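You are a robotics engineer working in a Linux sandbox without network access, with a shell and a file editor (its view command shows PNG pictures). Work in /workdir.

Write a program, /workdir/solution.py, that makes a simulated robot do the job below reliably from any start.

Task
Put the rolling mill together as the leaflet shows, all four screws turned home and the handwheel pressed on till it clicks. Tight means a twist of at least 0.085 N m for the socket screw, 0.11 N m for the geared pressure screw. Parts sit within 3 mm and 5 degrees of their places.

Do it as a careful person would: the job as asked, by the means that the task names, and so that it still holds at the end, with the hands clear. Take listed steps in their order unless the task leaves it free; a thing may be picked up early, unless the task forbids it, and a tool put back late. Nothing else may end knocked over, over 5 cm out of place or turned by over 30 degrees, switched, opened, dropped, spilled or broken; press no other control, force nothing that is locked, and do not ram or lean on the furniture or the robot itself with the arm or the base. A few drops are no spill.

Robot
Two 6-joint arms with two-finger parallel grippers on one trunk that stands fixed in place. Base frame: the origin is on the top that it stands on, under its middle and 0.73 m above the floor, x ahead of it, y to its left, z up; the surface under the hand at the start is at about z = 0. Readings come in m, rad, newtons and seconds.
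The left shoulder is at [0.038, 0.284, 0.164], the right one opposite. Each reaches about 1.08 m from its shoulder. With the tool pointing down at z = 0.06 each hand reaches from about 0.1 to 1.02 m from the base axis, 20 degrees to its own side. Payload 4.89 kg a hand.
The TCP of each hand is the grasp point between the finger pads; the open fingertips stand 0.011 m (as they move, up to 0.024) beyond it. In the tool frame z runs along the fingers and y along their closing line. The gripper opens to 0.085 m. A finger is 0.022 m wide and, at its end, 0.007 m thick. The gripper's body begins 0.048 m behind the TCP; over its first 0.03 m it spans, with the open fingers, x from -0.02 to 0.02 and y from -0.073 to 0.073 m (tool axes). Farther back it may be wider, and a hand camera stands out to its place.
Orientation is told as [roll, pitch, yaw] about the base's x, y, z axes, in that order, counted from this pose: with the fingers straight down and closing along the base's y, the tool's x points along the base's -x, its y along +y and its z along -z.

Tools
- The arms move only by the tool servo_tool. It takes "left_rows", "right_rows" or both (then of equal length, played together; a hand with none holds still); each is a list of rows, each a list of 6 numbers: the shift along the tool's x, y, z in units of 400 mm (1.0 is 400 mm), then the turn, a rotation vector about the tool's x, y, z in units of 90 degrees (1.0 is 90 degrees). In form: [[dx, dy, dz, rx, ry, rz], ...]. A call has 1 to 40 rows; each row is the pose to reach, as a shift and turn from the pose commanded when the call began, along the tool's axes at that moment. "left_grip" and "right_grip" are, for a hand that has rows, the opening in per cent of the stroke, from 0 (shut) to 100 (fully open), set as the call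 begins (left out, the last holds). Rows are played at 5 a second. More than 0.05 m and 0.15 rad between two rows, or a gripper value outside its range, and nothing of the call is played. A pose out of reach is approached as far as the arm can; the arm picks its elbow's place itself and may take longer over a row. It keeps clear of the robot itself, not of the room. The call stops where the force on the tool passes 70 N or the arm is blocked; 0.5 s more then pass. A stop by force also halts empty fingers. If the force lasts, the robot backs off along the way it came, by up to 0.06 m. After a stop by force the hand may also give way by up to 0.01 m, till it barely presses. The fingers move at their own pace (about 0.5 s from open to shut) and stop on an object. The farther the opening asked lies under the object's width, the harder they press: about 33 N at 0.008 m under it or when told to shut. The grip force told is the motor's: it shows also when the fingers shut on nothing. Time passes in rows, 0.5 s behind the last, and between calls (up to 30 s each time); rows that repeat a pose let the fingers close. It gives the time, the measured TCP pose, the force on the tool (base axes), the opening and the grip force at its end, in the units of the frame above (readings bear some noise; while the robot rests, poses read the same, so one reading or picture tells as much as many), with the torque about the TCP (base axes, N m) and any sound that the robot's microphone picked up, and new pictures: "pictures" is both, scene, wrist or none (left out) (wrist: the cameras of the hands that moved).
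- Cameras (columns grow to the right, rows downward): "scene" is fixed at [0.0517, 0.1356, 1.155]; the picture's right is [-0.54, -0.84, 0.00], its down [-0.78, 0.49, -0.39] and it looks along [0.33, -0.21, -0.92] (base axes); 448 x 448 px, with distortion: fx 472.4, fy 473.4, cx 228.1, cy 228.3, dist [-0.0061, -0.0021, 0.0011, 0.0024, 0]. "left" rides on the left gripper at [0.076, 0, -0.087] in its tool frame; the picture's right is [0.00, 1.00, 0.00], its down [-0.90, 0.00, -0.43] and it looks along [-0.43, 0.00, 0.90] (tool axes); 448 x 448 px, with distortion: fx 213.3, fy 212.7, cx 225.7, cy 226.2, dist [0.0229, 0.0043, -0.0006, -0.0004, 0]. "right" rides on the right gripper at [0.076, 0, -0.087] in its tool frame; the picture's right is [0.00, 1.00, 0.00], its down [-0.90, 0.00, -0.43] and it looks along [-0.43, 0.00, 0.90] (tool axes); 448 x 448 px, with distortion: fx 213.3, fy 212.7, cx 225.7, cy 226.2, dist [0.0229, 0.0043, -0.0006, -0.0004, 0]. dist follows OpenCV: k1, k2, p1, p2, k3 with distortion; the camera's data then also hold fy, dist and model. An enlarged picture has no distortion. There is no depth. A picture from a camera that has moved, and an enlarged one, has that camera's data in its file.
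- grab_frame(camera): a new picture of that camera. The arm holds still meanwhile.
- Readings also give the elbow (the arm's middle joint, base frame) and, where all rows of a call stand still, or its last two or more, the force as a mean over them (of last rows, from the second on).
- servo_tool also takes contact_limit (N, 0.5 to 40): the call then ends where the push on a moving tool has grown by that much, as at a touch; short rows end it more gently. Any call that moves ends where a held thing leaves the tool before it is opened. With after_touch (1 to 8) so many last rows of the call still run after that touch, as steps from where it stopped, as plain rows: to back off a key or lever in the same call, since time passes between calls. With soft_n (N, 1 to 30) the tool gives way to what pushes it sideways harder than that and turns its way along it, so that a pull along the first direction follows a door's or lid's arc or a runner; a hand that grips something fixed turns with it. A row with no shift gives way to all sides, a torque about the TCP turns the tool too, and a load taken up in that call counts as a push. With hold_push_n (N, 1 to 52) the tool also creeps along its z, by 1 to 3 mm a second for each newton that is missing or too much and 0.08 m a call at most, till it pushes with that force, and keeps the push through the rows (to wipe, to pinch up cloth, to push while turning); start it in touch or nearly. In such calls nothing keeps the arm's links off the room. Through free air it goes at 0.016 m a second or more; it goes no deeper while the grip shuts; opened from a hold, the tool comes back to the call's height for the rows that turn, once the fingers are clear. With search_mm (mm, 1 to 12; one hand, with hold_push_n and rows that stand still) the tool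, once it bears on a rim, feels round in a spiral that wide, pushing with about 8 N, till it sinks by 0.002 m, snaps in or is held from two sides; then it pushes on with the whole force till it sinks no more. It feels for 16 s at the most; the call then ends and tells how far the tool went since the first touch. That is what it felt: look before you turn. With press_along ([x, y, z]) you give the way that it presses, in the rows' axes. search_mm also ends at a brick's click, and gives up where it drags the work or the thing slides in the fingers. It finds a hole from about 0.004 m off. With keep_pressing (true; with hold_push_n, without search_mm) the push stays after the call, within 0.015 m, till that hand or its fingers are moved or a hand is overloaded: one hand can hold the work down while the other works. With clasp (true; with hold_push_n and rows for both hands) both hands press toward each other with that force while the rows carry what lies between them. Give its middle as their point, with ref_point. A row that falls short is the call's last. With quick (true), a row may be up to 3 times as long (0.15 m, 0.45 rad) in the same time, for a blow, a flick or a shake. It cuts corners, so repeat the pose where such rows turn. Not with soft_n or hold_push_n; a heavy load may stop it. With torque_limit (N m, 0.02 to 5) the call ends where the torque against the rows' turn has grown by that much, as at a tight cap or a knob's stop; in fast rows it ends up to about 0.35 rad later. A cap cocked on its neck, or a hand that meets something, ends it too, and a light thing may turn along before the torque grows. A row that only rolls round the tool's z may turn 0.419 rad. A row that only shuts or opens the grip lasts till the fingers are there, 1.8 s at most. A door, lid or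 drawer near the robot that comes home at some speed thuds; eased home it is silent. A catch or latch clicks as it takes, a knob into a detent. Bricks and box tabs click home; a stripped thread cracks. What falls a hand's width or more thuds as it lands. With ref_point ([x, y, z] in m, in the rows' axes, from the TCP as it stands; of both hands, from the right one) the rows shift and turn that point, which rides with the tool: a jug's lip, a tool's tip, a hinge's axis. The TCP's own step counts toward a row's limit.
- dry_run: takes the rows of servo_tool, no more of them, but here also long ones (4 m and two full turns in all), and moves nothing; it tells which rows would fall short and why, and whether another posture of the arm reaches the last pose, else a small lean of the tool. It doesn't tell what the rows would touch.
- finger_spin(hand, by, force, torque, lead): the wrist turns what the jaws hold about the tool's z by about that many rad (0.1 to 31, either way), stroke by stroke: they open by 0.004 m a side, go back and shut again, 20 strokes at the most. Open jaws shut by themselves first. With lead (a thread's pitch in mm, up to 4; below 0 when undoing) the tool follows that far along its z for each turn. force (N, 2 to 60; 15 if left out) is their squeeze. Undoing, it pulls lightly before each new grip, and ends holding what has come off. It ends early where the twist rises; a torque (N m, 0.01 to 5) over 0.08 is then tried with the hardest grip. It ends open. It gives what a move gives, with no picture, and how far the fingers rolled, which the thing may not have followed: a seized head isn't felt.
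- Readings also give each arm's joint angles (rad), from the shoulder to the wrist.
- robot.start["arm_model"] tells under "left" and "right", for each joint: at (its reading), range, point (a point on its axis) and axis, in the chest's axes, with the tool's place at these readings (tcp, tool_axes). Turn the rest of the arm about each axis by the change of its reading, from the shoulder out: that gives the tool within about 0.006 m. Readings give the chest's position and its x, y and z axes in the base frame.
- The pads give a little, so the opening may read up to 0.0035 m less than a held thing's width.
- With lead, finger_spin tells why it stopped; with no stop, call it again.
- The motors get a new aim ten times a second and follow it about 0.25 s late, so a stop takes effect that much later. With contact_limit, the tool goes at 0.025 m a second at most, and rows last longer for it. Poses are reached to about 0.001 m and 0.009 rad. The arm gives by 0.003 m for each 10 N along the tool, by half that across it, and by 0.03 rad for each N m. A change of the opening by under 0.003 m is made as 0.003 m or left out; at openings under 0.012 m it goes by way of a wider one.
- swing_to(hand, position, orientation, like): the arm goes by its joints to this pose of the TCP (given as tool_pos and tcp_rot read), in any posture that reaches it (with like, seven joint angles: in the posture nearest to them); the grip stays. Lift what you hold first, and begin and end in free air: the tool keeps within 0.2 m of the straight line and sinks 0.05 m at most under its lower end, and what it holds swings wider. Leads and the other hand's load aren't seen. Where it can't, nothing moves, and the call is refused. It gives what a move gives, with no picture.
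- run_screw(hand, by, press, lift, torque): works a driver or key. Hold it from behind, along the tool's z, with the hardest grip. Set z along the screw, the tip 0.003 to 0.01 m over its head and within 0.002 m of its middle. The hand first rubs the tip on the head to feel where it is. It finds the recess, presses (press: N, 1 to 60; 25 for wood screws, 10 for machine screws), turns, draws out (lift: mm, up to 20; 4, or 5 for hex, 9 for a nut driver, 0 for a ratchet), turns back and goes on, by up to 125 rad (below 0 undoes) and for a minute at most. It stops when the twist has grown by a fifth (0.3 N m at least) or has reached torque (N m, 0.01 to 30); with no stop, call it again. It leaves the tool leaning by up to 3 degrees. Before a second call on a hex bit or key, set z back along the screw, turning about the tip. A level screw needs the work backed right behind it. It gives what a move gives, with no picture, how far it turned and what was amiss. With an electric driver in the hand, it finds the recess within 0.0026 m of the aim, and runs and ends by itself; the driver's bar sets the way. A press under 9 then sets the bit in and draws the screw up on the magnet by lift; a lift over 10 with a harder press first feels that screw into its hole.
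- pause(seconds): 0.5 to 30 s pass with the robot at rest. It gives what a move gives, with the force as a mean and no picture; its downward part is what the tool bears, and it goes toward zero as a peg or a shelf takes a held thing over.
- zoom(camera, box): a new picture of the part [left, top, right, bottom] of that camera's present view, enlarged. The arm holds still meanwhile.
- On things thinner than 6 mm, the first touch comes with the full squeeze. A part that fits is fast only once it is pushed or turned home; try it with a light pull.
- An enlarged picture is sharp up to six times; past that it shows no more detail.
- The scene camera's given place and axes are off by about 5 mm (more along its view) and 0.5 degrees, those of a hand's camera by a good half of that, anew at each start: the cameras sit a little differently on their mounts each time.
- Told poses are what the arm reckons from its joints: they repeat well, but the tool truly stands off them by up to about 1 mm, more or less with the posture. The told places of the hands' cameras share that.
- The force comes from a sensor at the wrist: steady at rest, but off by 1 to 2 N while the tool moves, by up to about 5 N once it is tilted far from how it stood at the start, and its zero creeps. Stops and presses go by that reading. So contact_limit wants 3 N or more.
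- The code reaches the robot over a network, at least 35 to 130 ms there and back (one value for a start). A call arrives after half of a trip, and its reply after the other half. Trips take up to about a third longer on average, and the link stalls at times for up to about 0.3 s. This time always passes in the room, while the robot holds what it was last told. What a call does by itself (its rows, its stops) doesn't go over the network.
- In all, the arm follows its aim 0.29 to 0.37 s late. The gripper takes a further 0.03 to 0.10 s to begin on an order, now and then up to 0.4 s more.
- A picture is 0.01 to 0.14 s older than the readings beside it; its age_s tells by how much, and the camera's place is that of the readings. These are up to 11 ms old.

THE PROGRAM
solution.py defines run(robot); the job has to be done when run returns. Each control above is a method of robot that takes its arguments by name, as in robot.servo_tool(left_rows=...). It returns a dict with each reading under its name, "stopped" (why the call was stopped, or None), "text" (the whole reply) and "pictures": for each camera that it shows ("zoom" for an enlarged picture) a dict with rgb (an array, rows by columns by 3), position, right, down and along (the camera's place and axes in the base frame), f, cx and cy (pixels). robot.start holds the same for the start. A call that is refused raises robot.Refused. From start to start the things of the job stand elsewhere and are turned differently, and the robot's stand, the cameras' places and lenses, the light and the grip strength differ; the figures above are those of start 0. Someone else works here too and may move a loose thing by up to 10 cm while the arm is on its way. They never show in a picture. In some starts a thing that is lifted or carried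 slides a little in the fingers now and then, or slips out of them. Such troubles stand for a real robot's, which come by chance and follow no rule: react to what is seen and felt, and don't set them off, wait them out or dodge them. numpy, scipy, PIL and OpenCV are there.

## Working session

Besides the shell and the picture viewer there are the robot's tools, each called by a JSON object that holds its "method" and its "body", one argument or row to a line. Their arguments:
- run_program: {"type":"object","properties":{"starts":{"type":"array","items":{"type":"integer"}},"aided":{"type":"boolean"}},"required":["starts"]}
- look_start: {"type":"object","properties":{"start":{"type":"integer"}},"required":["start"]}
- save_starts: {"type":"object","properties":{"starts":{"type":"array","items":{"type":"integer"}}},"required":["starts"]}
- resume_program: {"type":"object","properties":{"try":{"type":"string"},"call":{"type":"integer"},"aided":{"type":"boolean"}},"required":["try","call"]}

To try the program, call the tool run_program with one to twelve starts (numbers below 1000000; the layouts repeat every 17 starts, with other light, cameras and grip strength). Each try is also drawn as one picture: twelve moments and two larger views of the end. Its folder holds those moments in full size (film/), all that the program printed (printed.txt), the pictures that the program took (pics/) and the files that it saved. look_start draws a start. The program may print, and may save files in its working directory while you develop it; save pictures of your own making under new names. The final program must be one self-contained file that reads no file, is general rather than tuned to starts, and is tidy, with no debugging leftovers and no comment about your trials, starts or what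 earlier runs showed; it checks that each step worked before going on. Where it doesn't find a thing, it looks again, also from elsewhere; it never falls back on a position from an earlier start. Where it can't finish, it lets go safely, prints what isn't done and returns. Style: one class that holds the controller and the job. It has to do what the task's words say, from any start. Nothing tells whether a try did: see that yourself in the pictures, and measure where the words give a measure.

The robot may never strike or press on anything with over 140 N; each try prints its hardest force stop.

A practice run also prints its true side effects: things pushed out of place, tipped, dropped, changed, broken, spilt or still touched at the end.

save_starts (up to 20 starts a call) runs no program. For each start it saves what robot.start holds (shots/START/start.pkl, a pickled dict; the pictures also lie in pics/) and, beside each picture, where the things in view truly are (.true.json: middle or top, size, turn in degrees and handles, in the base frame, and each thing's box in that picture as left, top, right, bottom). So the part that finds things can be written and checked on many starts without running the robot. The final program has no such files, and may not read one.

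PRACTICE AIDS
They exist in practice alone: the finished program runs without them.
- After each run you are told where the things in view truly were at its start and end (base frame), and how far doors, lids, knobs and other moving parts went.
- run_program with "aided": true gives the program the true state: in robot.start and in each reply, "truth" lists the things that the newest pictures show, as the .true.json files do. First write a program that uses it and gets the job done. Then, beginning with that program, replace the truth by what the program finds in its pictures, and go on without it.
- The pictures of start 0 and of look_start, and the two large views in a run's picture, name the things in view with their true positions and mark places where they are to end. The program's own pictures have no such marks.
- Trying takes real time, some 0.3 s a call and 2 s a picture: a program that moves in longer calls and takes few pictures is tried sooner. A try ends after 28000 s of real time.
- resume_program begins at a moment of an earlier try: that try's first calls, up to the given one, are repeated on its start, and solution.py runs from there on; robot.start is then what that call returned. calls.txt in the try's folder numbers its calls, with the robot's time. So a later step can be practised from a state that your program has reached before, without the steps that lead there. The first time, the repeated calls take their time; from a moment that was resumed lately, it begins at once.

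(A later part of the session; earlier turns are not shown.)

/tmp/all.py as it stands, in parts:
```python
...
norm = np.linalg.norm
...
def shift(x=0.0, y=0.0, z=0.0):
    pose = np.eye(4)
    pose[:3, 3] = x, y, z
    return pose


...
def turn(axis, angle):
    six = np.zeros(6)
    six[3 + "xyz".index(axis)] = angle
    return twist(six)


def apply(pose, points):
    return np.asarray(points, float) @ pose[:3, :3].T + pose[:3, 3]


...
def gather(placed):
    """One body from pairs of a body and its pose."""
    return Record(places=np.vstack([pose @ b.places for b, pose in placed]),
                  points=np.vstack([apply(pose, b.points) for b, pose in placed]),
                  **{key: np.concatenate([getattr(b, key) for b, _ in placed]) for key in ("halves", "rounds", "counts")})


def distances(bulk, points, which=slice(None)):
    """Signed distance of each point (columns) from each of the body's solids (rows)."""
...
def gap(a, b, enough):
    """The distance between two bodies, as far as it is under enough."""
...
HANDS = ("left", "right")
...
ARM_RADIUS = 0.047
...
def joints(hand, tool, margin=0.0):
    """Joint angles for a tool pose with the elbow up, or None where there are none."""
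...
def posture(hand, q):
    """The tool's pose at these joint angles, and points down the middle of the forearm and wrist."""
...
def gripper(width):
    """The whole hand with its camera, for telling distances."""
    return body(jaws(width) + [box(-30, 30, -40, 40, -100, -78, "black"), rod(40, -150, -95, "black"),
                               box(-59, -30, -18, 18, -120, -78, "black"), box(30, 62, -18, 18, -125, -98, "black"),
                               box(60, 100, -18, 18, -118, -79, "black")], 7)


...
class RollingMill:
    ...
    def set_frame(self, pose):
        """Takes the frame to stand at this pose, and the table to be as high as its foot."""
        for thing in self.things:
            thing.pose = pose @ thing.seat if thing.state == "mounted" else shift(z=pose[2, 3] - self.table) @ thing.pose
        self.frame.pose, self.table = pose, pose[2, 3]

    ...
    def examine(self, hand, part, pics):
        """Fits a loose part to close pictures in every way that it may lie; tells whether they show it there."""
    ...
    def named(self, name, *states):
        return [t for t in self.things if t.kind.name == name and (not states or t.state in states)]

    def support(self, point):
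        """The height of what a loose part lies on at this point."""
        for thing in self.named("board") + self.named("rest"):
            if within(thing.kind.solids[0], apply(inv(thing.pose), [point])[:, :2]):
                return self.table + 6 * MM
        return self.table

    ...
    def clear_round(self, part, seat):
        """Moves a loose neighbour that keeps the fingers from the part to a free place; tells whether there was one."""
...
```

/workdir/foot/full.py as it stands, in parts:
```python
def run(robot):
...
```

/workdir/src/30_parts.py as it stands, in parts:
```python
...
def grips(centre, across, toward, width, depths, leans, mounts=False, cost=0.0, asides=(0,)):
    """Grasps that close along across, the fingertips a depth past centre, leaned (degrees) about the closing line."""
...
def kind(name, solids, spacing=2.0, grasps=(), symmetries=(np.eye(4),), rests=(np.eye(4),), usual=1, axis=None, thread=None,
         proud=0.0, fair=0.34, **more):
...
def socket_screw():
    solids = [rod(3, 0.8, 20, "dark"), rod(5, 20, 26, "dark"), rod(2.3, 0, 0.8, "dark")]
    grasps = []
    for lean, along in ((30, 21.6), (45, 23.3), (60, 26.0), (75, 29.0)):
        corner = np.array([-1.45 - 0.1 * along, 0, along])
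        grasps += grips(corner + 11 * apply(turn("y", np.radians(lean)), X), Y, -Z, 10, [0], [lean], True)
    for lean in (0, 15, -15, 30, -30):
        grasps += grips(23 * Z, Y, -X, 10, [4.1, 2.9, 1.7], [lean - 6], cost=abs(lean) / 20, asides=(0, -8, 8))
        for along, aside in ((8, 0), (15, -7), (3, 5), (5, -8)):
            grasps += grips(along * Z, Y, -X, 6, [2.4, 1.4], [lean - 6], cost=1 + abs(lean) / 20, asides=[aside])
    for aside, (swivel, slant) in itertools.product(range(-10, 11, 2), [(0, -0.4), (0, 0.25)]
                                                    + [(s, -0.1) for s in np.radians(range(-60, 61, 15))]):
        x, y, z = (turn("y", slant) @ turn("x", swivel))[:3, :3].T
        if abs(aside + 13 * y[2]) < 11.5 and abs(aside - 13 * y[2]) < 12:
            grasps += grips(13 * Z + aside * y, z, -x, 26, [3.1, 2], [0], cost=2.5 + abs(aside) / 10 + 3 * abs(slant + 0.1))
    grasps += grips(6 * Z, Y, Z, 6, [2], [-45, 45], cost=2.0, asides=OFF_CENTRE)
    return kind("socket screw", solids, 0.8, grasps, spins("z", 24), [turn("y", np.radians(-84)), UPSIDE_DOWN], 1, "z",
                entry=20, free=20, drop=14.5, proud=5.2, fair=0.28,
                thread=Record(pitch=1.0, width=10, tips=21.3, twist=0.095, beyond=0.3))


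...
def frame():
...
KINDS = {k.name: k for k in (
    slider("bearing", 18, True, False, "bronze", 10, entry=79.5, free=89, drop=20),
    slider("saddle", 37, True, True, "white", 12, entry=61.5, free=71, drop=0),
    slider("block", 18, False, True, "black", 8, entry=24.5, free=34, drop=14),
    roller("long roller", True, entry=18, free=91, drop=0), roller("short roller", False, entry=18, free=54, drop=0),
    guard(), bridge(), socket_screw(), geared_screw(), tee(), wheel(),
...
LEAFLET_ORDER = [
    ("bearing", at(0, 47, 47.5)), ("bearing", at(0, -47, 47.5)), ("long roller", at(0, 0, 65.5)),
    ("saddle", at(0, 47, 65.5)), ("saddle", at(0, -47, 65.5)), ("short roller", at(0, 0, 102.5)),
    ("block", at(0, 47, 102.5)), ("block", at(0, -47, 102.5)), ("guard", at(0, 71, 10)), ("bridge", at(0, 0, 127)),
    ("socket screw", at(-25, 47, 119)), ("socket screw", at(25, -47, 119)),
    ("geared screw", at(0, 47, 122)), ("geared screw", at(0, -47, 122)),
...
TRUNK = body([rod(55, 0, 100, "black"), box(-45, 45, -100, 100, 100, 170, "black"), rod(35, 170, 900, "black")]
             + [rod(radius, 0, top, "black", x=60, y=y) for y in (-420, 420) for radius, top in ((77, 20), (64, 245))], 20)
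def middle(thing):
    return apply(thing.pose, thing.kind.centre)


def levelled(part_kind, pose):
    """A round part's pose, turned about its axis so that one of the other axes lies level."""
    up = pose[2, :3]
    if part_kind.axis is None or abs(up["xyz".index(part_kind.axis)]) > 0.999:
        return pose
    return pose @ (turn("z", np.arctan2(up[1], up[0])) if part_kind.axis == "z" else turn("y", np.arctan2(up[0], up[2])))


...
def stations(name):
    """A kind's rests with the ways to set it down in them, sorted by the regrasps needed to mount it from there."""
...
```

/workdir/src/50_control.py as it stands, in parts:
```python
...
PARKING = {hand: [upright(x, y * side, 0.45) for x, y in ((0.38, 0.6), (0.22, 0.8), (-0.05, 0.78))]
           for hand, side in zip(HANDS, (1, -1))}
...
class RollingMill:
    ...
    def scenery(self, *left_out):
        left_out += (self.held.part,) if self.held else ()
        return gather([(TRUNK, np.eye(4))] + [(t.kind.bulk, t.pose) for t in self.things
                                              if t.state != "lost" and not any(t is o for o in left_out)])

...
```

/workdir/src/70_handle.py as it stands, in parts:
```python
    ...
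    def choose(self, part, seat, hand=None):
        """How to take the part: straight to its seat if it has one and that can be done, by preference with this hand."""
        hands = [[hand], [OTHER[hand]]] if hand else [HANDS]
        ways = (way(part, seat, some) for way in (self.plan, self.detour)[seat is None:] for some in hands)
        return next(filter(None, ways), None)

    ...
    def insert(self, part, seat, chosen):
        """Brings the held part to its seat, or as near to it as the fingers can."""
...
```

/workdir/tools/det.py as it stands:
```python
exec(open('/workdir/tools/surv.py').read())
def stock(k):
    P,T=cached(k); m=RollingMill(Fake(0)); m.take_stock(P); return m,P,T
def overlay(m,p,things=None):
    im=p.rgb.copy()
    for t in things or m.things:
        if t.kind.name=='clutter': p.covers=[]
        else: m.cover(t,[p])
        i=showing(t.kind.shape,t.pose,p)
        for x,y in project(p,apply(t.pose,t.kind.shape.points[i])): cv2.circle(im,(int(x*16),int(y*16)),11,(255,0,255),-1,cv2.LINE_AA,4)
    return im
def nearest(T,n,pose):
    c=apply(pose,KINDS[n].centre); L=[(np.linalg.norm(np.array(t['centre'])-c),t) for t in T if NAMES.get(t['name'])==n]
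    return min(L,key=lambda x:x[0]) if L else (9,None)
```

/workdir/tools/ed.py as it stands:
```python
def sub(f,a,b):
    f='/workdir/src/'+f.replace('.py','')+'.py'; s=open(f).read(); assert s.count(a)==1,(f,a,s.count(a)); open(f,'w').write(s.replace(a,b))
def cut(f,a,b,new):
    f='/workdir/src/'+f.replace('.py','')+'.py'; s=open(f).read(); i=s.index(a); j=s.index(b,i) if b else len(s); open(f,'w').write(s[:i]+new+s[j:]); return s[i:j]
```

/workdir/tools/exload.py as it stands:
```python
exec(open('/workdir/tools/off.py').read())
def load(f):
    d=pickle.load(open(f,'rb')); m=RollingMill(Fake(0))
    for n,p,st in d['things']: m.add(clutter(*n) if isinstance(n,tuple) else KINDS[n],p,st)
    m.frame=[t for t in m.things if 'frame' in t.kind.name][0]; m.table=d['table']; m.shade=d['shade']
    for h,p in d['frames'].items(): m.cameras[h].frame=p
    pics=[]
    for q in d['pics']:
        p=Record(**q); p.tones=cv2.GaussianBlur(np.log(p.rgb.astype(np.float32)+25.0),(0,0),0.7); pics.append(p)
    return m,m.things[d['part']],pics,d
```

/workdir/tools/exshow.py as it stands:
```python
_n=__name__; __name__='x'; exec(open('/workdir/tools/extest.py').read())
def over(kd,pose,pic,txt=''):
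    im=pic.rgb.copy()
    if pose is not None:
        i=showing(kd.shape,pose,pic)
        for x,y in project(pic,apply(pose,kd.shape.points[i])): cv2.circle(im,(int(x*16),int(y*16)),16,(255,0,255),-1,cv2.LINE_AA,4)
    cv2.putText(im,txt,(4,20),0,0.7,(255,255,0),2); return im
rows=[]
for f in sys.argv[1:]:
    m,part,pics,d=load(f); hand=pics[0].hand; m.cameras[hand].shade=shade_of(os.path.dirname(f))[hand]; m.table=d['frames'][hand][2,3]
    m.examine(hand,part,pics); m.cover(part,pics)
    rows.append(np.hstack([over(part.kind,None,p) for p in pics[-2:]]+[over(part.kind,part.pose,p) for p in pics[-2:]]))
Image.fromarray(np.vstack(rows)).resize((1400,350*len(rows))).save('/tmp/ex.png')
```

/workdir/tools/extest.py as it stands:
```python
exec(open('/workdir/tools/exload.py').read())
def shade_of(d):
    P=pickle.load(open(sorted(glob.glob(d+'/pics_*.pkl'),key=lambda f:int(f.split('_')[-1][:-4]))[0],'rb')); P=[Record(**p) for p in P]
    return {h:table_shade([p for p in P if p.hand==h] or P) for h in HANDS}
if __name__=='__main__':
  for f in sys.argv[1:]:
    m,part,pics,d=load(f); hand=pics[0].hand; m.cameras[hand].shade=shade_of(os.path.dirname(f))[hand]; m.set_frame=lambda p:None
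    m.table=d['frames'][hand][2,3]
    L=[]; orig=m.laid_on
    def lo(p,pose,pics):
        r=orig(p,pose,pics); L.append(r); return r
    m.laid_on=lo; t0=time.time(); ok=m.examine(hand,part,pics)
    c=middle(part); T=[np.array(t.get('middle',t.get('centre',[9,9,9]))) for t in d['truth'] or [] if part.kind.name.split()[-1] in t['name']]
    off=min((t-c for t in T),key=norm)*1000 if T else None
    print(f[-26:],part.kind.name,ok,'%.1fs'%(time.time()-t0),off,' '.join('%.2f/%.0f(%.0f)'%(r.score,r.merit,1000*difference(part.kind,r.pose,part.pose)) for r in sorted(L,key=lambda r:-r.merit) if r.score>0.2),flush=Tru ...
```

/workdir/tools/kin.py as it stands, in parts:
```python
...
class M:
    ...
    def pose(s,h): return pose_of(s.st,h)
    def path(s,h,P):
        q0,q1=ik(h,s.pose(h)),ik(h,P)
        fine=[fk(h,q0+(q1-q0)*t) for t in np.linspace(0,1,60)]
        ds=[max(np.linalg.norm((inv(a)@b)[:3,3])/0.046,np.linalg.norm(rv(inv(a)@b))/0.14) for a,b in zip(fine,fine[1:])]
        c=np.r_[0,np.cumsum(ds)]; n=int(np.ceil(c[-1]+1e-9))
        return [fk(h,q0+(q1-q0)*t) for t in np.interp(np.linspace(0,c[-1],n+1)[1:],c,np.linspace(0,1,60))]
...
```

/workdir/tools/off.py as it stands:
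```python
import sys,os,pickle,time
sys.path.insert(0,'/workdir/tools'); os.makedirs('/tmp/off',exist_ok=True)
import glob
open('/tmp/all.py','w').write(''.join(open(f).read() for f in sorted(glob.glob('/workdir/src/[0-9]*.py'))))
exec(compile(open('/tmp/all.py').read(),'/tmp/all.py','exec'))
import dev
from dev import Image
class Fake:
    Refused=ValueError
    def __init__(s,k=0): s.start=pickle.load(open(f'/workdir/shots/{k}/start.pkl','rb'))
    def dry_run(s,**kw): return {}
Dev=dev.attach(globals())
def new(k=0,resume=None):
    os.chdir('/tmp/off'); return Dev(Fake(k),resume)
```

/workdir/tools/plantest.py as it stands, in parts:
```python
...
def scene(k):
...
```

{"method": "run_program", "body": {
  "starts": [39,41,43,45],
  "aided": true
}}

```text
start 39: the program ran to its end; ended at 1377 s after 869 calls; force stops 0; side effects: none; picture: runs/034_start39/film.png
truly, at the start (base frame, m): bronze bearing middle [0.149, -0.129, 0.009], turned 158.0 degrees; bronze bearing middle [0.548, 0.05, 0.009], turned -178.0 degrees; white nylon saddle middle [0.456, -0.092, 0.019], turned 114.0 degrees; white nylon saddle middle [0.497, -0.16, 0.019], turned -63.0 degrees; black pressure block middle [0.482, -0.281, 0.009], turned 42.0 degrees; black pressure block middle [0.264, -0.258, 0.009], turned -6.0 degrees; long roller middle [0.257, -0.029, 0.031], turned -179.0 degrees; short roller middle [0.329, -0.017, 0.031], turned -179.0 degrees; red gear guard middle [0.269, -0.198, 0.059], turned -65.0 degrees; blue bridge middle [0.243, -0.43, 0.029], turned -53.0 degrees; geared tee handle middle [0.431, -0.373, 0.021], turned 102.0 degrees; socket screw middle [0.194, -0.212, 0.004], turned 158.0 degrees; socket screw middle [0.438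, -0.686, 0.004], turned 7.0 degrees; geared pressure screw middle [0.142, -0.55, 0.021], turned 15.0 degrees; geared pressure screw middle [0.256, -0.606, 0.027], turned 10.0 degrees; black handwheel middle [0.481, -0.48, 0.053], turned 0.0 degrees
truly, at the end (base frame, m): bronze bearing middle [0.378, -0.327, 0.057], turned 91.0 degrees; bronze bearing middle [0.378, -0.232, 0.057], turned 90.0 degrees; white nylon saddle middle [0.378, -0.232, 0.085], turned 90.0 degrees; white nylon saddle middle [0.378, -0.327, 0.085], turned 90.0 degrees; black pressure block middle [0.378, -0.233, 0.112], turned -90.0 degrees; black pressure block middle [0.378, -0.327, 0.112], turned 90.0 degrees; long roller middle [0.378, -0.284, 0.066], turned -180.0 degrees; short roller middle [0.378, -0.275, 0.103], turned -180.0 degrees; red gear guard middle [0.378, -0.21, 0.071], turned -90.0 degrees; blue bridge middle [0.378, -0.28, 0.147], turned 90.0 degrees; geared tee handle middle [0.378, -0.28, 0.172], turned 90.0 degrees; socket screw middle [0.353, -0.233, 0.132], turned -12.0 degrees; geared pressure screw middle [0.378, -0.327, 0.143], turned 58.0 degrees; geared pressure screw middle [0.378, -0.233, 0.143], turned 78.0 degrees; black handwheel middle [0.378, -0.354, 0.066], turned -180.0 degrees; yellow hex key middle [0.479, -0.626, 0.064], turned -90.0 degrees
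done 0

start 41: the program ran to its end; ended at 1782 s after 913 calls; force stops 0; side effects: none; picture: runs/034_start41/film.png
truly, at the start (base frame, m): bronze bearing middle [0.461, 0.126, 0.009], turned 15.0 degrees; bronze bearing middle [0.547, 0.246, 0.009], turned -6.0 degrees; white nylon saddle middle [0.431, 0.351, 0.019], turned -98.0 degrees; white nylon saddle middle [0.627, 0.116, 0.019], turned -63.0 degrees; black pressure block middle [0.098, 0.064, 0.009], turned -161.0 degrees; black pressure block middle [0.213, -0.105, 0.009], turned 101.0 degrees; long roller middle [0.305, 0.147, 0.031], turned -168.0 degrees; short roller middle [0.374, 0.173, 0.031], turned -168.0 degrees; red gear guard middle [0.615, 0.253, 0.059], turned 61.0 degrees; blue bridge middle [0.474, -0.149, 0.029], turned 169.0 degrees; geared tee handle middle [0.392, -0.458, 0.027], turned 127.0 degrees; socket screw middle [0.181, -0.378, 0.004], turned -128.0 degrees; socket screw middle [0.473, -0.317, 0.01], turned -38.0 degrees; geared pressure screw middle [0.08, -0.164, 0.021], turned -122.0 degrees; geared pressure screw middle [0.346, -0.282, 0.027], turned 143.0 degrees; black handwheel middle [0.481, -0.28, 0.053], turned 0.0 degrees
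truly, at the end (base frame, m): bronze bearing middle [0.378, -0.033, 0.057], turned 90.0 degrees; bronze bearing middle [0.378, -0.127, 0.057], turned -90.0 degrees; white nylon saddle middle [0.378, -0.033, 0.085], turned -90.0 degrees; white nylon saddle middle [0.378, -0.127, 0.085], turned -90.0 degrees; black pressure block middle [0.378, -0.127, 0.112], turned 90.0 degrees; black pressure block middle [0.378, -0.033, 0.112], turned -90.0 degrees; long roller middle [0.378, -0.085, 0.066], turned -180.0 degrees; short roller middle [0.378, -0.074, 0.103], turned -180.0 degrees; red gear guard middle [0.379, -0.009, 0.071], turned -90.0 degrees; blue bridge middle [0.378, -0.08, 0.147], turned -90.0 degrees; geared tee handle middle [0.392, -0.458, 0.027], turned 127.0 degrees; socket screw middle [0.353, -0.033, 0.132], turned 166.0 degrees; socket screw middle [0.466, -0.31, 0.01], turned -161.0 degrees; geared pressure screw middle [0.08, -0.164, 0.021], turned -122.0 degrees; geared pressure screw middle [0.346, -0.282, 0.027], turned 143.0 degrees; black handwheel middle [0.481, -0.28, 0.053], turned 0.0 degrees
failed 11 the fingers find no hold on the socket screw

start 43: the program ran to its end; ended at 1442 s after 890 calls; force stops 0; side effects: none; picture: runs/034_start43/film.png
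truly, at the start (base frame, m): bronze bearing middle [0.503, 0.216, 0.009], turned 0.0 degrees; white nylon saddle middle [0.5, 0.128, 0.019], turned 0.0 degrees; white nylon saddle middle [0.566, 0.173, 0.019], turned 16.0 degrees; black pressure block middle [0.435, 0.114, 0.009], turned -132.0 degrees; black pressure block middle [0.486, 0.044, 0.009], turned 117.0 degrees; long roller middle [0.276, 0.147, 0.031], turned 178.0 degrees; short roller middle [0.348, 0.156, 0.031], turned 178.0 degrees; red gear guard middle [0.677, 0.189, 0.059], turned 124.0 degrees; blue bridge middle [0.267, -0.058, 0.026], turned 126.0 degrees; geared tee handle middle [0.475, -0.149, 0.021], turned 29.0 degrees; socket screw middle [0.433, -0.443, 0.01], turned -169.0 degrees; socket screw middle [0.427, -0.319, 0.01], turned 54.0 degrees; geared pressure screw middle [0.165, -0.249, 0.021], turned 114.0 degrees; geared pressure screw middle [0.361, -0.442, 0.027], turned -155.0 degrees; black handwheel middle [0.481, -0.28, 0.053], turned 0.0 degrees; rolling mill leaflet middle [0.642, -0.1, 0.133], turned -90.0 degrees
truly, at the end (base frame, m): bronze bearing middle [0.378, -0.032, 0.057], turned -90.0 degrees; bronze bearing middle [0.378, -0.127, 0.057], turned -90.0 degrees; white nylon saddle middle [0.378, -0.032, 0.085], turned -90.0 degrees; white nylon saddle middle [0.378, -0.127, 0.085], turned 90.0 degrees; black pressure block middle [0.378, -0.033, 0.112], turned 90.0 degrees; black pressure block middle [0.378, -0.127, 0.112], turned -91.0 degrees; long roller middle [0.378, -0.084, 0.066], turned -180.0 degrees; short roller middle [0.378, -0.075, 0.103], turned -180.0 degrees; red gear guard middle [0.378, -0.009, 0.071], turned -90.0 degrees; blue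 bridge middle [0.378, -0.08, 0.147], turned 90.0 degrees; geared tee handle middle [0.378, -0.081, 0.172], turned -90.0 degrees; socket screw middle [0.353, -0.033, 0.132], turned 43.0 degrees; geared pressure screw middle [0.378, -0.033, 0.143], turned -61.0 degrees; geared pressure screw middle [0.378, -0.127, 0.143], turned 65.0 degrees; black handwheel middle [0.379, -0.154, 0.066], turned -180.0 degrees; yellow hex key middle [0.479, -0.425, 0.064], turned -90.0 degrees
done 0

start 45: the program ran to its end; ended at 1594 s after 1085 calls; force stops 0; side effects: none; picture: runs/034_start45/film.png
truly, at the start (base frame, m): bronze bearing middle [0.583, 0.199, 0.009], turned 162.0 degrees; bronze bearing middle [0.462, 0.108, 0.009], turned 167.0 degrees; white nylon saddle middle [0.394, 0.026, 0.019], turned 48.0 degrees; white nylon saddle middle [0.434, 0.19, 0.019], turned 42.0 degrees; black pressure block middle [0.221, -0.108, 0.009], turned 29.0 degrees; black pressure block middle [0.482, 0.275, 0.009], turned 105.0 degrees; long roller middle [0.17, 0.112, 0.031], turned 147.0 degrees; short roller middle [0.237, 0.082, 0.031], turned 147.0 degrees; red gear guard middle [0.652, 0.149, 0.059], turned -11.0 degrees; blue bridge middle [0.254, -0.384, 0.029], turned -148.0 degrees; geared tee handle middle [0.315, -0.53, 0.025], turned 175.0 degrees; socket screw middle [0.293, -0.048, 0.004], turned 158.0 degrees; socket screw middle [0.446, -0.229, 0.004], turned 15.0 degrees; geared pressure screw middle [0.183, -0.193, 0.021], turned 99.0 degrees; geared pressure screw middle [0.489, -0.172, 0.021], turned -104.0 degrees; black handwheel middle [0.481, -0.33, 0.053], turned 0.0 degrees
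truly, at the end (base frame, m): bronze bearing middle [0.378, -0.177, 0.057], turned 90.0 degrees; bronze bearing middle [0.378, -0.082, 0.057], turned -90.0 degrees; white nylon saddle middle [0.378, -0.177, 0.085], turned 90.0 degrees; white nylon saddle middle [0.378, -0.082, 0.085], turned -90.0 degrees; black pressure block middle [0.378, -0.177, 0.112], turned 90.0 degrees; black pressure block middle [0.378, -0.083, 0.112], turned 90.0 degrees; long roller middle [0.378, -0.134, 0.066], turned -180.0 degrees; short roller middle [0.378, -0.125, 0.103], turned -180.0 degrees; red gear guard middle [0.378, -0.059, 0.071], turned -89.0 degrees; blue bridge middle [0.378, -0.13, 0.147], turned -90.0 degrees; geared tee handle middle [0.378, -0.13, 0.172], turned -90.0 degrees; socket screw middle [0.403, -0.177, 0.132], turned 6.0 degrees; socket screw middle [0.353, -0.083, 0.132], turned -12.0 degrees; geared pressure screw middle [0.378, -0.177, 0.143], turned -5.0 degrees; geared pressure screw middle [0.378, -0.083, 0.143], turned 127.0 degrees; black handwheel middle [0.379, -0.204, 0.066], turned -180.0 degrees
done 2
```

```bash
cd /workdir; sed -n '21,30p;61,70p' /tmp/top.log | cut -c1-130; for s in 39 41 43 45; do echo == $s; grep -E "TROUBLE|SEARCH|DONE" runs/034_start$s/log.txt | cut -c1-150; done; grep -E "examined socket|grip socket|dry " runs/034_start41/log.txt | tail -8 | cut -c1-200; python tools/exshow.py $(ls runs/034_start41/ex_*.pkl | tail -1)
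```

```text
== 39
[869 t1376 r2207] DONE
== 41
[565 t683 r1306] TROUBLE the socket screw slipped out
[565 t683 r1306] SEARCH socket screw [ 183.29 -377.34  293.84] true off [  69.71  -17.66 -285.84]
[623 t774 r1477] TROUBLE the socket screw slipped out
[624 t776 r1479] SEARCH socket screw [ 473.38 -315.48   32.44] true off [ -7.38   5.48 -22.44]
[794 t1098 r2047] TROUBLE the fingers find no hold on the socket screw
[811 t1198 r2262] TROUBLE the fingers find no hold on the socket screw
[828 t1293 r2447] TROUBLE the fingers find no hold on the socket screw
[845 t1394 r2640] TROUBLE the fingers find no hold on the socket screw
[862 t1492 r2846] TROUBLE the fingers find no hold on the socket screw
[879 t1587 r3026] TROUBLE the fingers find no hold on the socket screw
[896 t1681 r3228] TROUBLE the fingers find no hold on the socket screw
[913 t1782 r3459] TROUBLE the fingers find no hold on the socket screw
== 43
[890 t1442 r2384] DONE
== 45
[185 t198 r458] TROUBLE the bearing slipped out
[186 t200 r461] SEARCH bearing [460.1   90.   148.58] true off [  45.9    25.   -139.58]
[228 t246 r542] TROUBLE the bearing slipped out
[229 t248 r545] SEARCH bearing [506.59 115.06 149.36] true off [  -5.59   38.94 -140.36]
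[1085 t1594 r2556] DONE
[854 t1457 r2712] examined socket screw True [ 465.75 -310.07   11.04] up [0.99 0.02 0.1 ] true off [ 0.25  0.07 -1.04] 0.34/26(3) 0.34/25(4) 0.34/24(7) 0.34/24(13)
[862 t1492 r2795] examined socket screw True [ 466.12 -309.43   11.04] up [0.99 0.   0.1 ] true off [-0.12 -0.57 -1.04] 0.35/28(2) 0.35/27(2) 0.35/27(10) 0.35/27(3)
[871 t1552 r2908] examined socket screw True [ 465.53 -310.24   11.04] up [ 0.99 -0.1   0.1 ] true off [ 0.47  0.24 -1.04] 0.31/19(3) 0.31/17(12) 0.31/17(12) 0.30/16(4)
[879 t1587 r2977] examined socket screw True [ 466.22 -309.32   11.04] up [ 0.99 -0.1   0.1 ] true off [-0.22 -0.68 -1.04] 0.32/22(1) 0.32/20(8) 0.31/20(8) 0.31/19(11)
[888 t1647 r3093] examined socket screw True [ 465.73 -310.1    11.04] up [ 0.99 -0.07  0.1 ] true off [ 0.27  0.1  -1.04] 0.31/18(2) 0.31/18(6) 0.30/17(13) 0.29/15(8)
[896 t1681 r3182] examined socket screw True [ 466.28 -309.2    10.96] up [ 0.43 -0.9   0.1 ] true off [-0.28 -0.8  -0.96] 0.34/25(2) 0.34/25(9) 0.34/25(9) 0.33/24(2)
[905 t1747 r3316] examined socket screw True [ 465.87 -310.04   10.96] up [ 0.43 -0.9   0.1 ] true off [ 0.13  0.04 -0.96] 0.32/21(2) 0.32/20(9) 0.32/20(8) 0.32/20(4)
[913 t1782 r3401] examined socket screw True [ 466.34 -309.29   10.95] up [ 0.4  -0.91  0.1 ] true off [-0.34 -0.71 -0.95] 0.33/24(2) 0.33/24(4) 0.33/23(4) 0.33/23(12)
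```

View /tmp/ex.png

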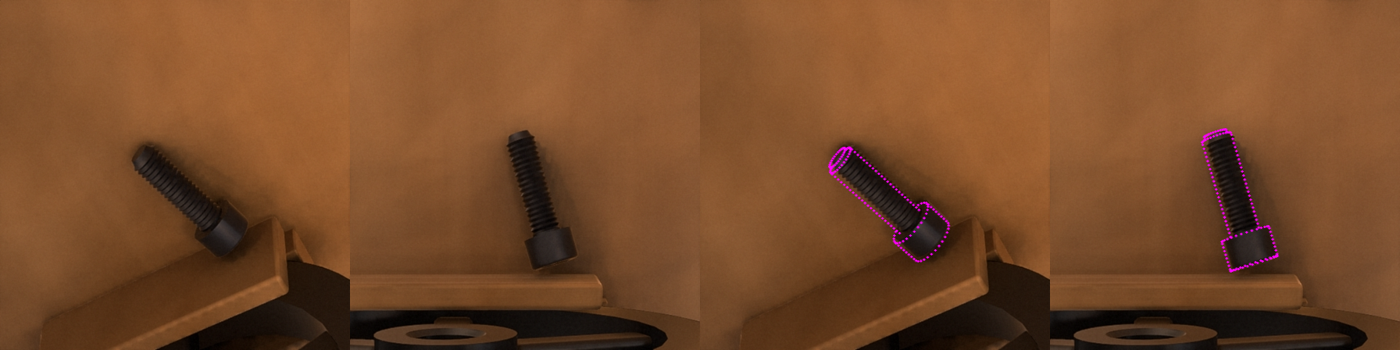

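```bash
cd /workdir && head -5 /tmp/top.log; cat > tools/why2.py <<'E'
exec(open('/workdir/tools/exload.py').read())
import collections
def limit(m,part,hand,tool,w):
    q=joints(hand,tool,0.04)
    if q is None: return -1,'ik'
    sp=posture(hand,q)[1]; mv=gather([(gripper(round(w)),tool)]); R=[(m.wall-sp[:,0].max()-ARM_RADIUS,'arm-wall'),(sp[:,2].min()-ARM_RADIUS,'arm-table'),(m.wall-mv.points[:,0].max(),'wall'),(mv.points[:,2].min()+.001-m.table,'table')]
    for n,b in [('trunk',TRUNK)]+[(t.kind.name,gather([(t.kind.bulk,t.pose)])) for t in m.things if t is not part and t.state!='lost' and norm(middle(t)-tool[:3,3])<0.5]:
        R+=[(distances(b,sp).min()-ARM_RADIUS,'arm-'+n),(gap(mv,b,0.01),n)]
    return min(R)
def setup(f):
    m,part,pics,d=load(f); hand=pics[0].hand; m.cameras[hand].shade=d['shade'][hand]; m.wall=0.745
    m.outline=np.array([[0.0,-1],[0.75,-1],[0.75,1],[0,1.]])
    for h in HANDS: m.aims[h]=PARKING[h][0]
    m.examine(hand,part,pics); return m,part,hand
if __name__=='__main__':
  for f in sys.argv[1:]:
    m,part,hand=setup(f); R=[]; pose=levelled(part.kind,part.pose); print(m.table,middle(part),[(t.kind.name,(middle(t)*1000).round(1)) for t in m.things if t.kind.name in('board','wheel')])
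    for g in part.kind.grasps:
        for s in part.kind.symmetries:
            tool=pose@s@g.pose
            if tool[2,2]<-0.3 and joints(hand,tool,0.1) is not None and apply(tool, gripper(g.width).points)[:, 2].min() > m.support(middle(part)) and len(R)<1500:
                r=min(limit(m,part,hand,tool@shift(z=-d),w) for d,w in ((0,g.width+7),(0,g.width),(0.04,g.width+7))); R.append((round(float(r[0])*1000,1),r[1],tool[:3,2].round(2).tolist(),g.width,round(g.cost,1)))
    print(len(R),collections.Counter(r[1] for r in R).most_common(4))
    for r in sorted(R,reverse=True)[:5]: print('   ',r)
    t=time.time(); c=m.choose(part,[s for n,s in LEAFLET_ORDER if n==part.kind.name][-1],hand); print('%.0fs'%(time.time()-t),c and (c.hand,round(c.cost,2),c.grasp.width,c.tool[:3,2].round(2),bool(c.put)))
E
python tools/why2.py runs/034_start41/ex_0913.pkl; awk -F'[[ ]' '$2>=624 && $2<=794' runs/034_start41/log.txt | grep -E "examined|grip |dry |STEP|False $" | cut -c1-170 | tail -22
```

```text
bash: line 262: setsid: command not found
0.0006340672759450094 [ 0.47 -0.31  0.01] [('board', array([ 390.6, -337.2,   62.6])), ('wheel', array([ 481.5, -278.8,   53.6]))]
312 [('wheel', 278), ('board', 23), ('arm-leaflet', 6), ('leaflet', 3)]
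    (-0.1, 'wheel', [0.0, 0.0, -1.0], 6, 2.2)
    (-0.8, 'wheel', [0.0, 0.0, -1.0], 6, 1.8)
    (-3.6, 'wheel', [0.25, 0.08, -0.97], 6, 2.1)
    (-5.7, 'wheel', [-0.0, 0.0, -1.0], 26, 2.9)
    (-5.7, 'wheel', [-0.0, 0.0, -1.0], 26, 2.9)
22s None
[649 t791 r1515] examined socket screw True [ 466.06 -309.95   10.91] up [ 0.09 -0.99  0.1 ] true off [-0.06 -0.05 -0.91] 0.34/26(2) 0.34/25(9) 0.34/25(13) 0.34/25(10)
[670 t826 r1567] examined socket screw True [ 252.83 -395.4    11.24] up [0.99 0.13 0.1 ] true off [ 0.17  1.4  -3.24] 0.41/61(1) 0.41/59(3) 0.41/58(2) 0.40/57(8)
[675 t838 r1586] examined socket screw True [ 252.78 -395.39   11.24] up [0.99 0.11 0.1 ] true off [ 0.22  1.39 -3.24] 0.38/65(1) 0.38/65(3) 0.38/63(11) 0.38/63(8)
[675 t838 r1592] grip socket screw left cost 3.85 open 17 tool z [ 0.16 -0.47 -0.87] at [ 232.54 -391.87   29.5 ]
[700 t891 r1653] examined socket screw True [240.21 -80.88   5.04] up [0.99 0.02 0.1 ] true off [-0.21 -1.12 -1.04] 0.50/64(2) 0.50/63(14) 0.49/61(9) 0.29/11(174)
[700 t891 r1654] grip socket screw right cost 3.83 open 30 tool z [ 0.11 -0.11 -0.99] at [233.59 -74.38  27.66]
[778 t1029 r1849] STEP 11 socket screw
[786 t1064 r1905] examined socket screw True [ 465.74 -309.83   10.92] up [ 0.16 -0.98  0.1 ] true off [ 0.26 -0.17 -0.92] 0.36/30(2) 0.36/29(4) 0.35/29(11) 0.35/28(13)
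[794 t1098 r1989] examined socket screw True [ 466.08 -309.27   11.04] up [ 0.99 -0.    0.1 ] true off [-0.08 -0.73 -1.04] 0.35/28(2) 0.35/28(11) 0.35/28(12) 0.35/27(14)
```

```bash
cd /workdir && cat > /tmp/e3.py <<'E'
import sys; sys.path.insert(0,'/workdir/tools')
from ed import *
cut('30_parts','    for lean in (0, 15, -15, 30, -30):\n        grasps += grips(23','    for aside, (swivel','''    grasps += grips(23 * Z, Y, -X, 10, [4.1, 2.9, 1.7], [-6])
    for along, side, lean in itertools.product((2, 6, 11, 16, 21, 25), (1, -1), (0, 15, 30, 45)):
        middle_held = along + side * min(11, 1.5 / np.tan(np.radians(lean + 1)))
        if 2 < middle_held < 25:
            depths = [2 + 0.1 * along, 1 + 0.07 * along][:1 + (along > 10)]
            grasps += grips(along * Z, Y, -X, 10, depths, [side * lean - 6], cost=lean / 20 + abs(middle_held - 22) / 15, asides=[10.5 * side])
''')
E
python /tmp/e3.py; cat > tools/mc.py <<'E'
_n=__name__; __name__='x'; exec(open('/workdir/tools/plantest.py').read())
def case(seed):
    rng=np.random.default_rng(seed); k=int(rng.integers(17)); step=int(rng.integers(16)); m,T=scene(k)
    for name,seat in LEAFLET_ORDER[:step]:
        p=m.named(name,'loose')[rng.integers(len(m.named(name,'loose')))]; p.state,p.seat='mounted',seat; m.set_frame(m.frame.pose)
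        if name=='bridge': m.things=[t for t in m.things if t is not p]; m.frame.kind=KINDS['bridged frame']
    name,seat=LEAFLET_ORDER[step]; part=m.named(name,'loose')[0]; kd=part.kind; world=m.scenery(part); start=middle(part)
    def posed(xy,R):
        P=shift(*xy,0)@shift(*-apply(R,kd.centre)*[1,1,0])@R
        h=max(m.support(p) for p in apply(P,kd.bulk.points)[::5]); return shift(z=h)@P
    def free(P):
        b=gather([(kd.bulk,shift(z=0.0012)@P)]); return gap(b,world,0.002)>0.0004 and b.points[:,0].max()<m.wall+0.003 and b.points[:,0].min()>0
    while True:
        u=rng.random()*(rng.random()<0.7); xy=start[:2]*(1-u)+u*m.frame.pose[:2,3]+rng.normal(size=2)*(0.05 if u else 0.012)
        R=turn('z',rng.random()*6.283)@kd.rests[rng.integers(len(kd.rests)) if rng.random()<0.7 else 0]
        if name=='socket screw': R=turn('z',rng.random()*6.283)@kd.rests[0]
        if free(posed(xy,R)): break
    a=rng.random()*6.283; d=np.array([np.cos(a),np.sin(a)])*0.002
    for i in range(int(rng.random()*30*(u>0)+5)):
        if not free(posed(xy+d,R)): break
        xy=xy+d
    part.pose=posed(xy,R); return m,part,seat,k
def near(m,part):
    b=gather([(part.kind.bulk,part.pose)]); L=[(gap(gather([(t.kind.bulk,t.pose)]),b,0.06),t.kind.name) for t in m.things if t is not part and t.kind.name!='board']+[(m.wall-b.points[:,0].max(),'wall'),(gap(TRUNK,b,0.06),'trunk')]
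    return ' '.join('%s%.0f'%(n,1000*g) for g,n in sorted(L)[:2] if g<0.06)
if _n=='__main__':
  for seed in map(int,sys.argv[1:]):
    m,part,seat,k=case(seed); t=time.process_time(); c=m.choose(part,seat); tag='ok'+'*'*bool(c and c.put)
    if not c:
        m.take=lambda o,s: m.choose(o,s); m.put_down=lambda p: None
        tag='clear' if m.clear_round(part,seat) else 'FAIL'
    print(seed,tag,k,part.kind.name,(middle(part)*1000).round().astype(int).tolist(),'up',part.pose[2,:3].round(1),near(m,part),'%.0fs'%(time.process_time()-t),flush=True)
E
cat > tools/mc2.sh <<'E'
export OMP_NUM_THREADS=1 OPENBLAS_NUM_THREADS=1 OPENCV_FOR_THREADS_NUM=1; A=(); B=(); i=0
for k in "$@"; do if ((i++%2)); then B+=($k); else A+=($k); fi; done
python /workdir/tools/mc.py ${A[@]} > /tmp/o1 2>&1 & python /workdir/tools/mc.py ${B[@]} > /tmp/o2 2>&1; wait; cat /tmp/o1 /tmp/o2 | sort -n -s > /tmp/mc.txt; awk '{print $2}' /tmp/mc.txt | sort | uniq -c | tr '\n' ' '; echo; grep -vE "^[0-9]+ ok" /tmp/mc.txt
E
python tools/why2.py runs/034_start41/ex_0913.pkl | tail -5; time bash tools/mc2.sh $(seq 0 159)
```

```text
    (-5.4, 'board', [-0.08, 0.25, -0.97], 10, np.float64(2.8))
    (-5.7, 'wheel', [-0.0, 0.0, -1.0], 26, 2.9)
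    (-5.7, 'wheel', [-0.0, 0.0, -1.0], 26, 2.9)
    (-5.9, 'wheel', [-0.08, 0.25, -0.97], 10, np.float64(2.6))
19s None
     11 FAIL       2 clear      88 ok      59 ok* 
12 FAIL 10 saddle [372, -465, 16] up [0. 1. 0.] frame1 bearing18 5s
23 FAIL 0 socket screw [393, -301, 10] up [1.  0.  0.1] wheel28 34s
25 clear 8 long roller [269, 10, 26] up [0. 0. 1.] rest-0 saddle2 2s
35 FAIL 1 short roller [251, -279, 26] up [0. 0. 1.] rest1 1s
80 clear 15 socket screw [490, -131, 4] up [1.  0.  0.1] geared screw1 bridged frame42 8s
87 FAIL 10 bridge [362, -510, 62] up [0. 1. 0.] long roller36 frame43 1s
88 FAIL 8 saddle [295, 61, 23] up [-1.  0.  0.] rest-0 short roller2 5s
96 FAIL 14 socket screw [529, -265, 10] up [1.  0.  0.1] wheel9 leaflet18 25s
97 FAIL 2 socket screw [341, -158, 4] up [1.  0.  0.1] bridged frame2 bearing45 47s
110 FAIL 10 tee [126, -625, 18] up [-0.9  0.  -0.4]  25s
115 FAIL 10 socket screw [312, -410, 4] up [1.  0.  0.1] bridged frame1 bearing58 7s
138 FAIL 10 bridge [320, -597, 62] up [0. 1. 0.]  0s
145 FAIL 8 bridge [210, -253, 56] up [0. 1. 0.]  1s
real	4m40.494s
user	8m46.298s
sys	0m4.613s
```

```bash
cd /workdir && cat > /tmp/p.py <<'E'
__name__='x'; exec(open('/workdir/tools/why2.py').read())
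import cProfile,pstats
m,part,hand=setup('/workdir/runs/034_start41/ex_0913.pkl'); stations('socket screw')
cProfile.run('m.choose(part,LEAFLET_ORDER[11][1],hand)','/tmp/prof'); pstats.Stats('/tmp/prof').sort_stats('cumtime').print_stats(14)
E
python /tmp/p.py | tail -20 | cut -c1-130; python tools/why2.py runs/034_start41/ex_0913.pkl | sed -n 2,4p
```

```text
   Ordered by: cumulative time
   List reduced from 159 to 14 due to restriction <14>

   ncalls  tottime  percall  cumtime  percall filename:lineno(function)
        1    0.000    0.000   28.926   28.926 {built-in method builtins.exec}
        1    0.000    0.000   28.926   28.926 <string>:1(<module>)
        1    0.000    0.000   28.926   28.926 /tmp/all.py:1811(choose)
        1    0.000    0.000   28.926   28.926 {built-in method builtins.next}
        5    0.000    0.000   28.926    5.785 /tmp/all.py:1814(<genexpr>)
      878    0.374    0.000   28.844    0.033 /tmp/all.py:1709(pickings)
        2    0.017    0.009   28.073   14.037 /tmp/all.py:1787(detour)
     8250    0.296    0.000   26.734    0.003 /tmp/all.py:1233(clearance)
    38678    5.676    0.000   16.381    0.000 /tmp/all.py:203(distances)
     7606    0.755    0.000   14.169    0.002 /tmp/all.py:213(gap)
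   360600    9.782    0.000    9.782    0.000 {method 'reduce' of 'numpy.ufunc' objects}
    59855    0.064    0.000    6.557    0.000 {method 'max' of 'numpy.ndarray' objects}
     8250    0.323    0.000    4.009    0.000 /tmp/all.py:415(limbs)


348 [('wheel', 287), ('board', 28), ('arm-board', 16), ('bridged frame', 6)]
    (-3.0, 'board', [-0.08, 0.25, -0.97], 10, np.float64(2.5))
    (-5.4, 'board', [-0.08, 0.25, -0.97], 10, np.float64(2.8))
```

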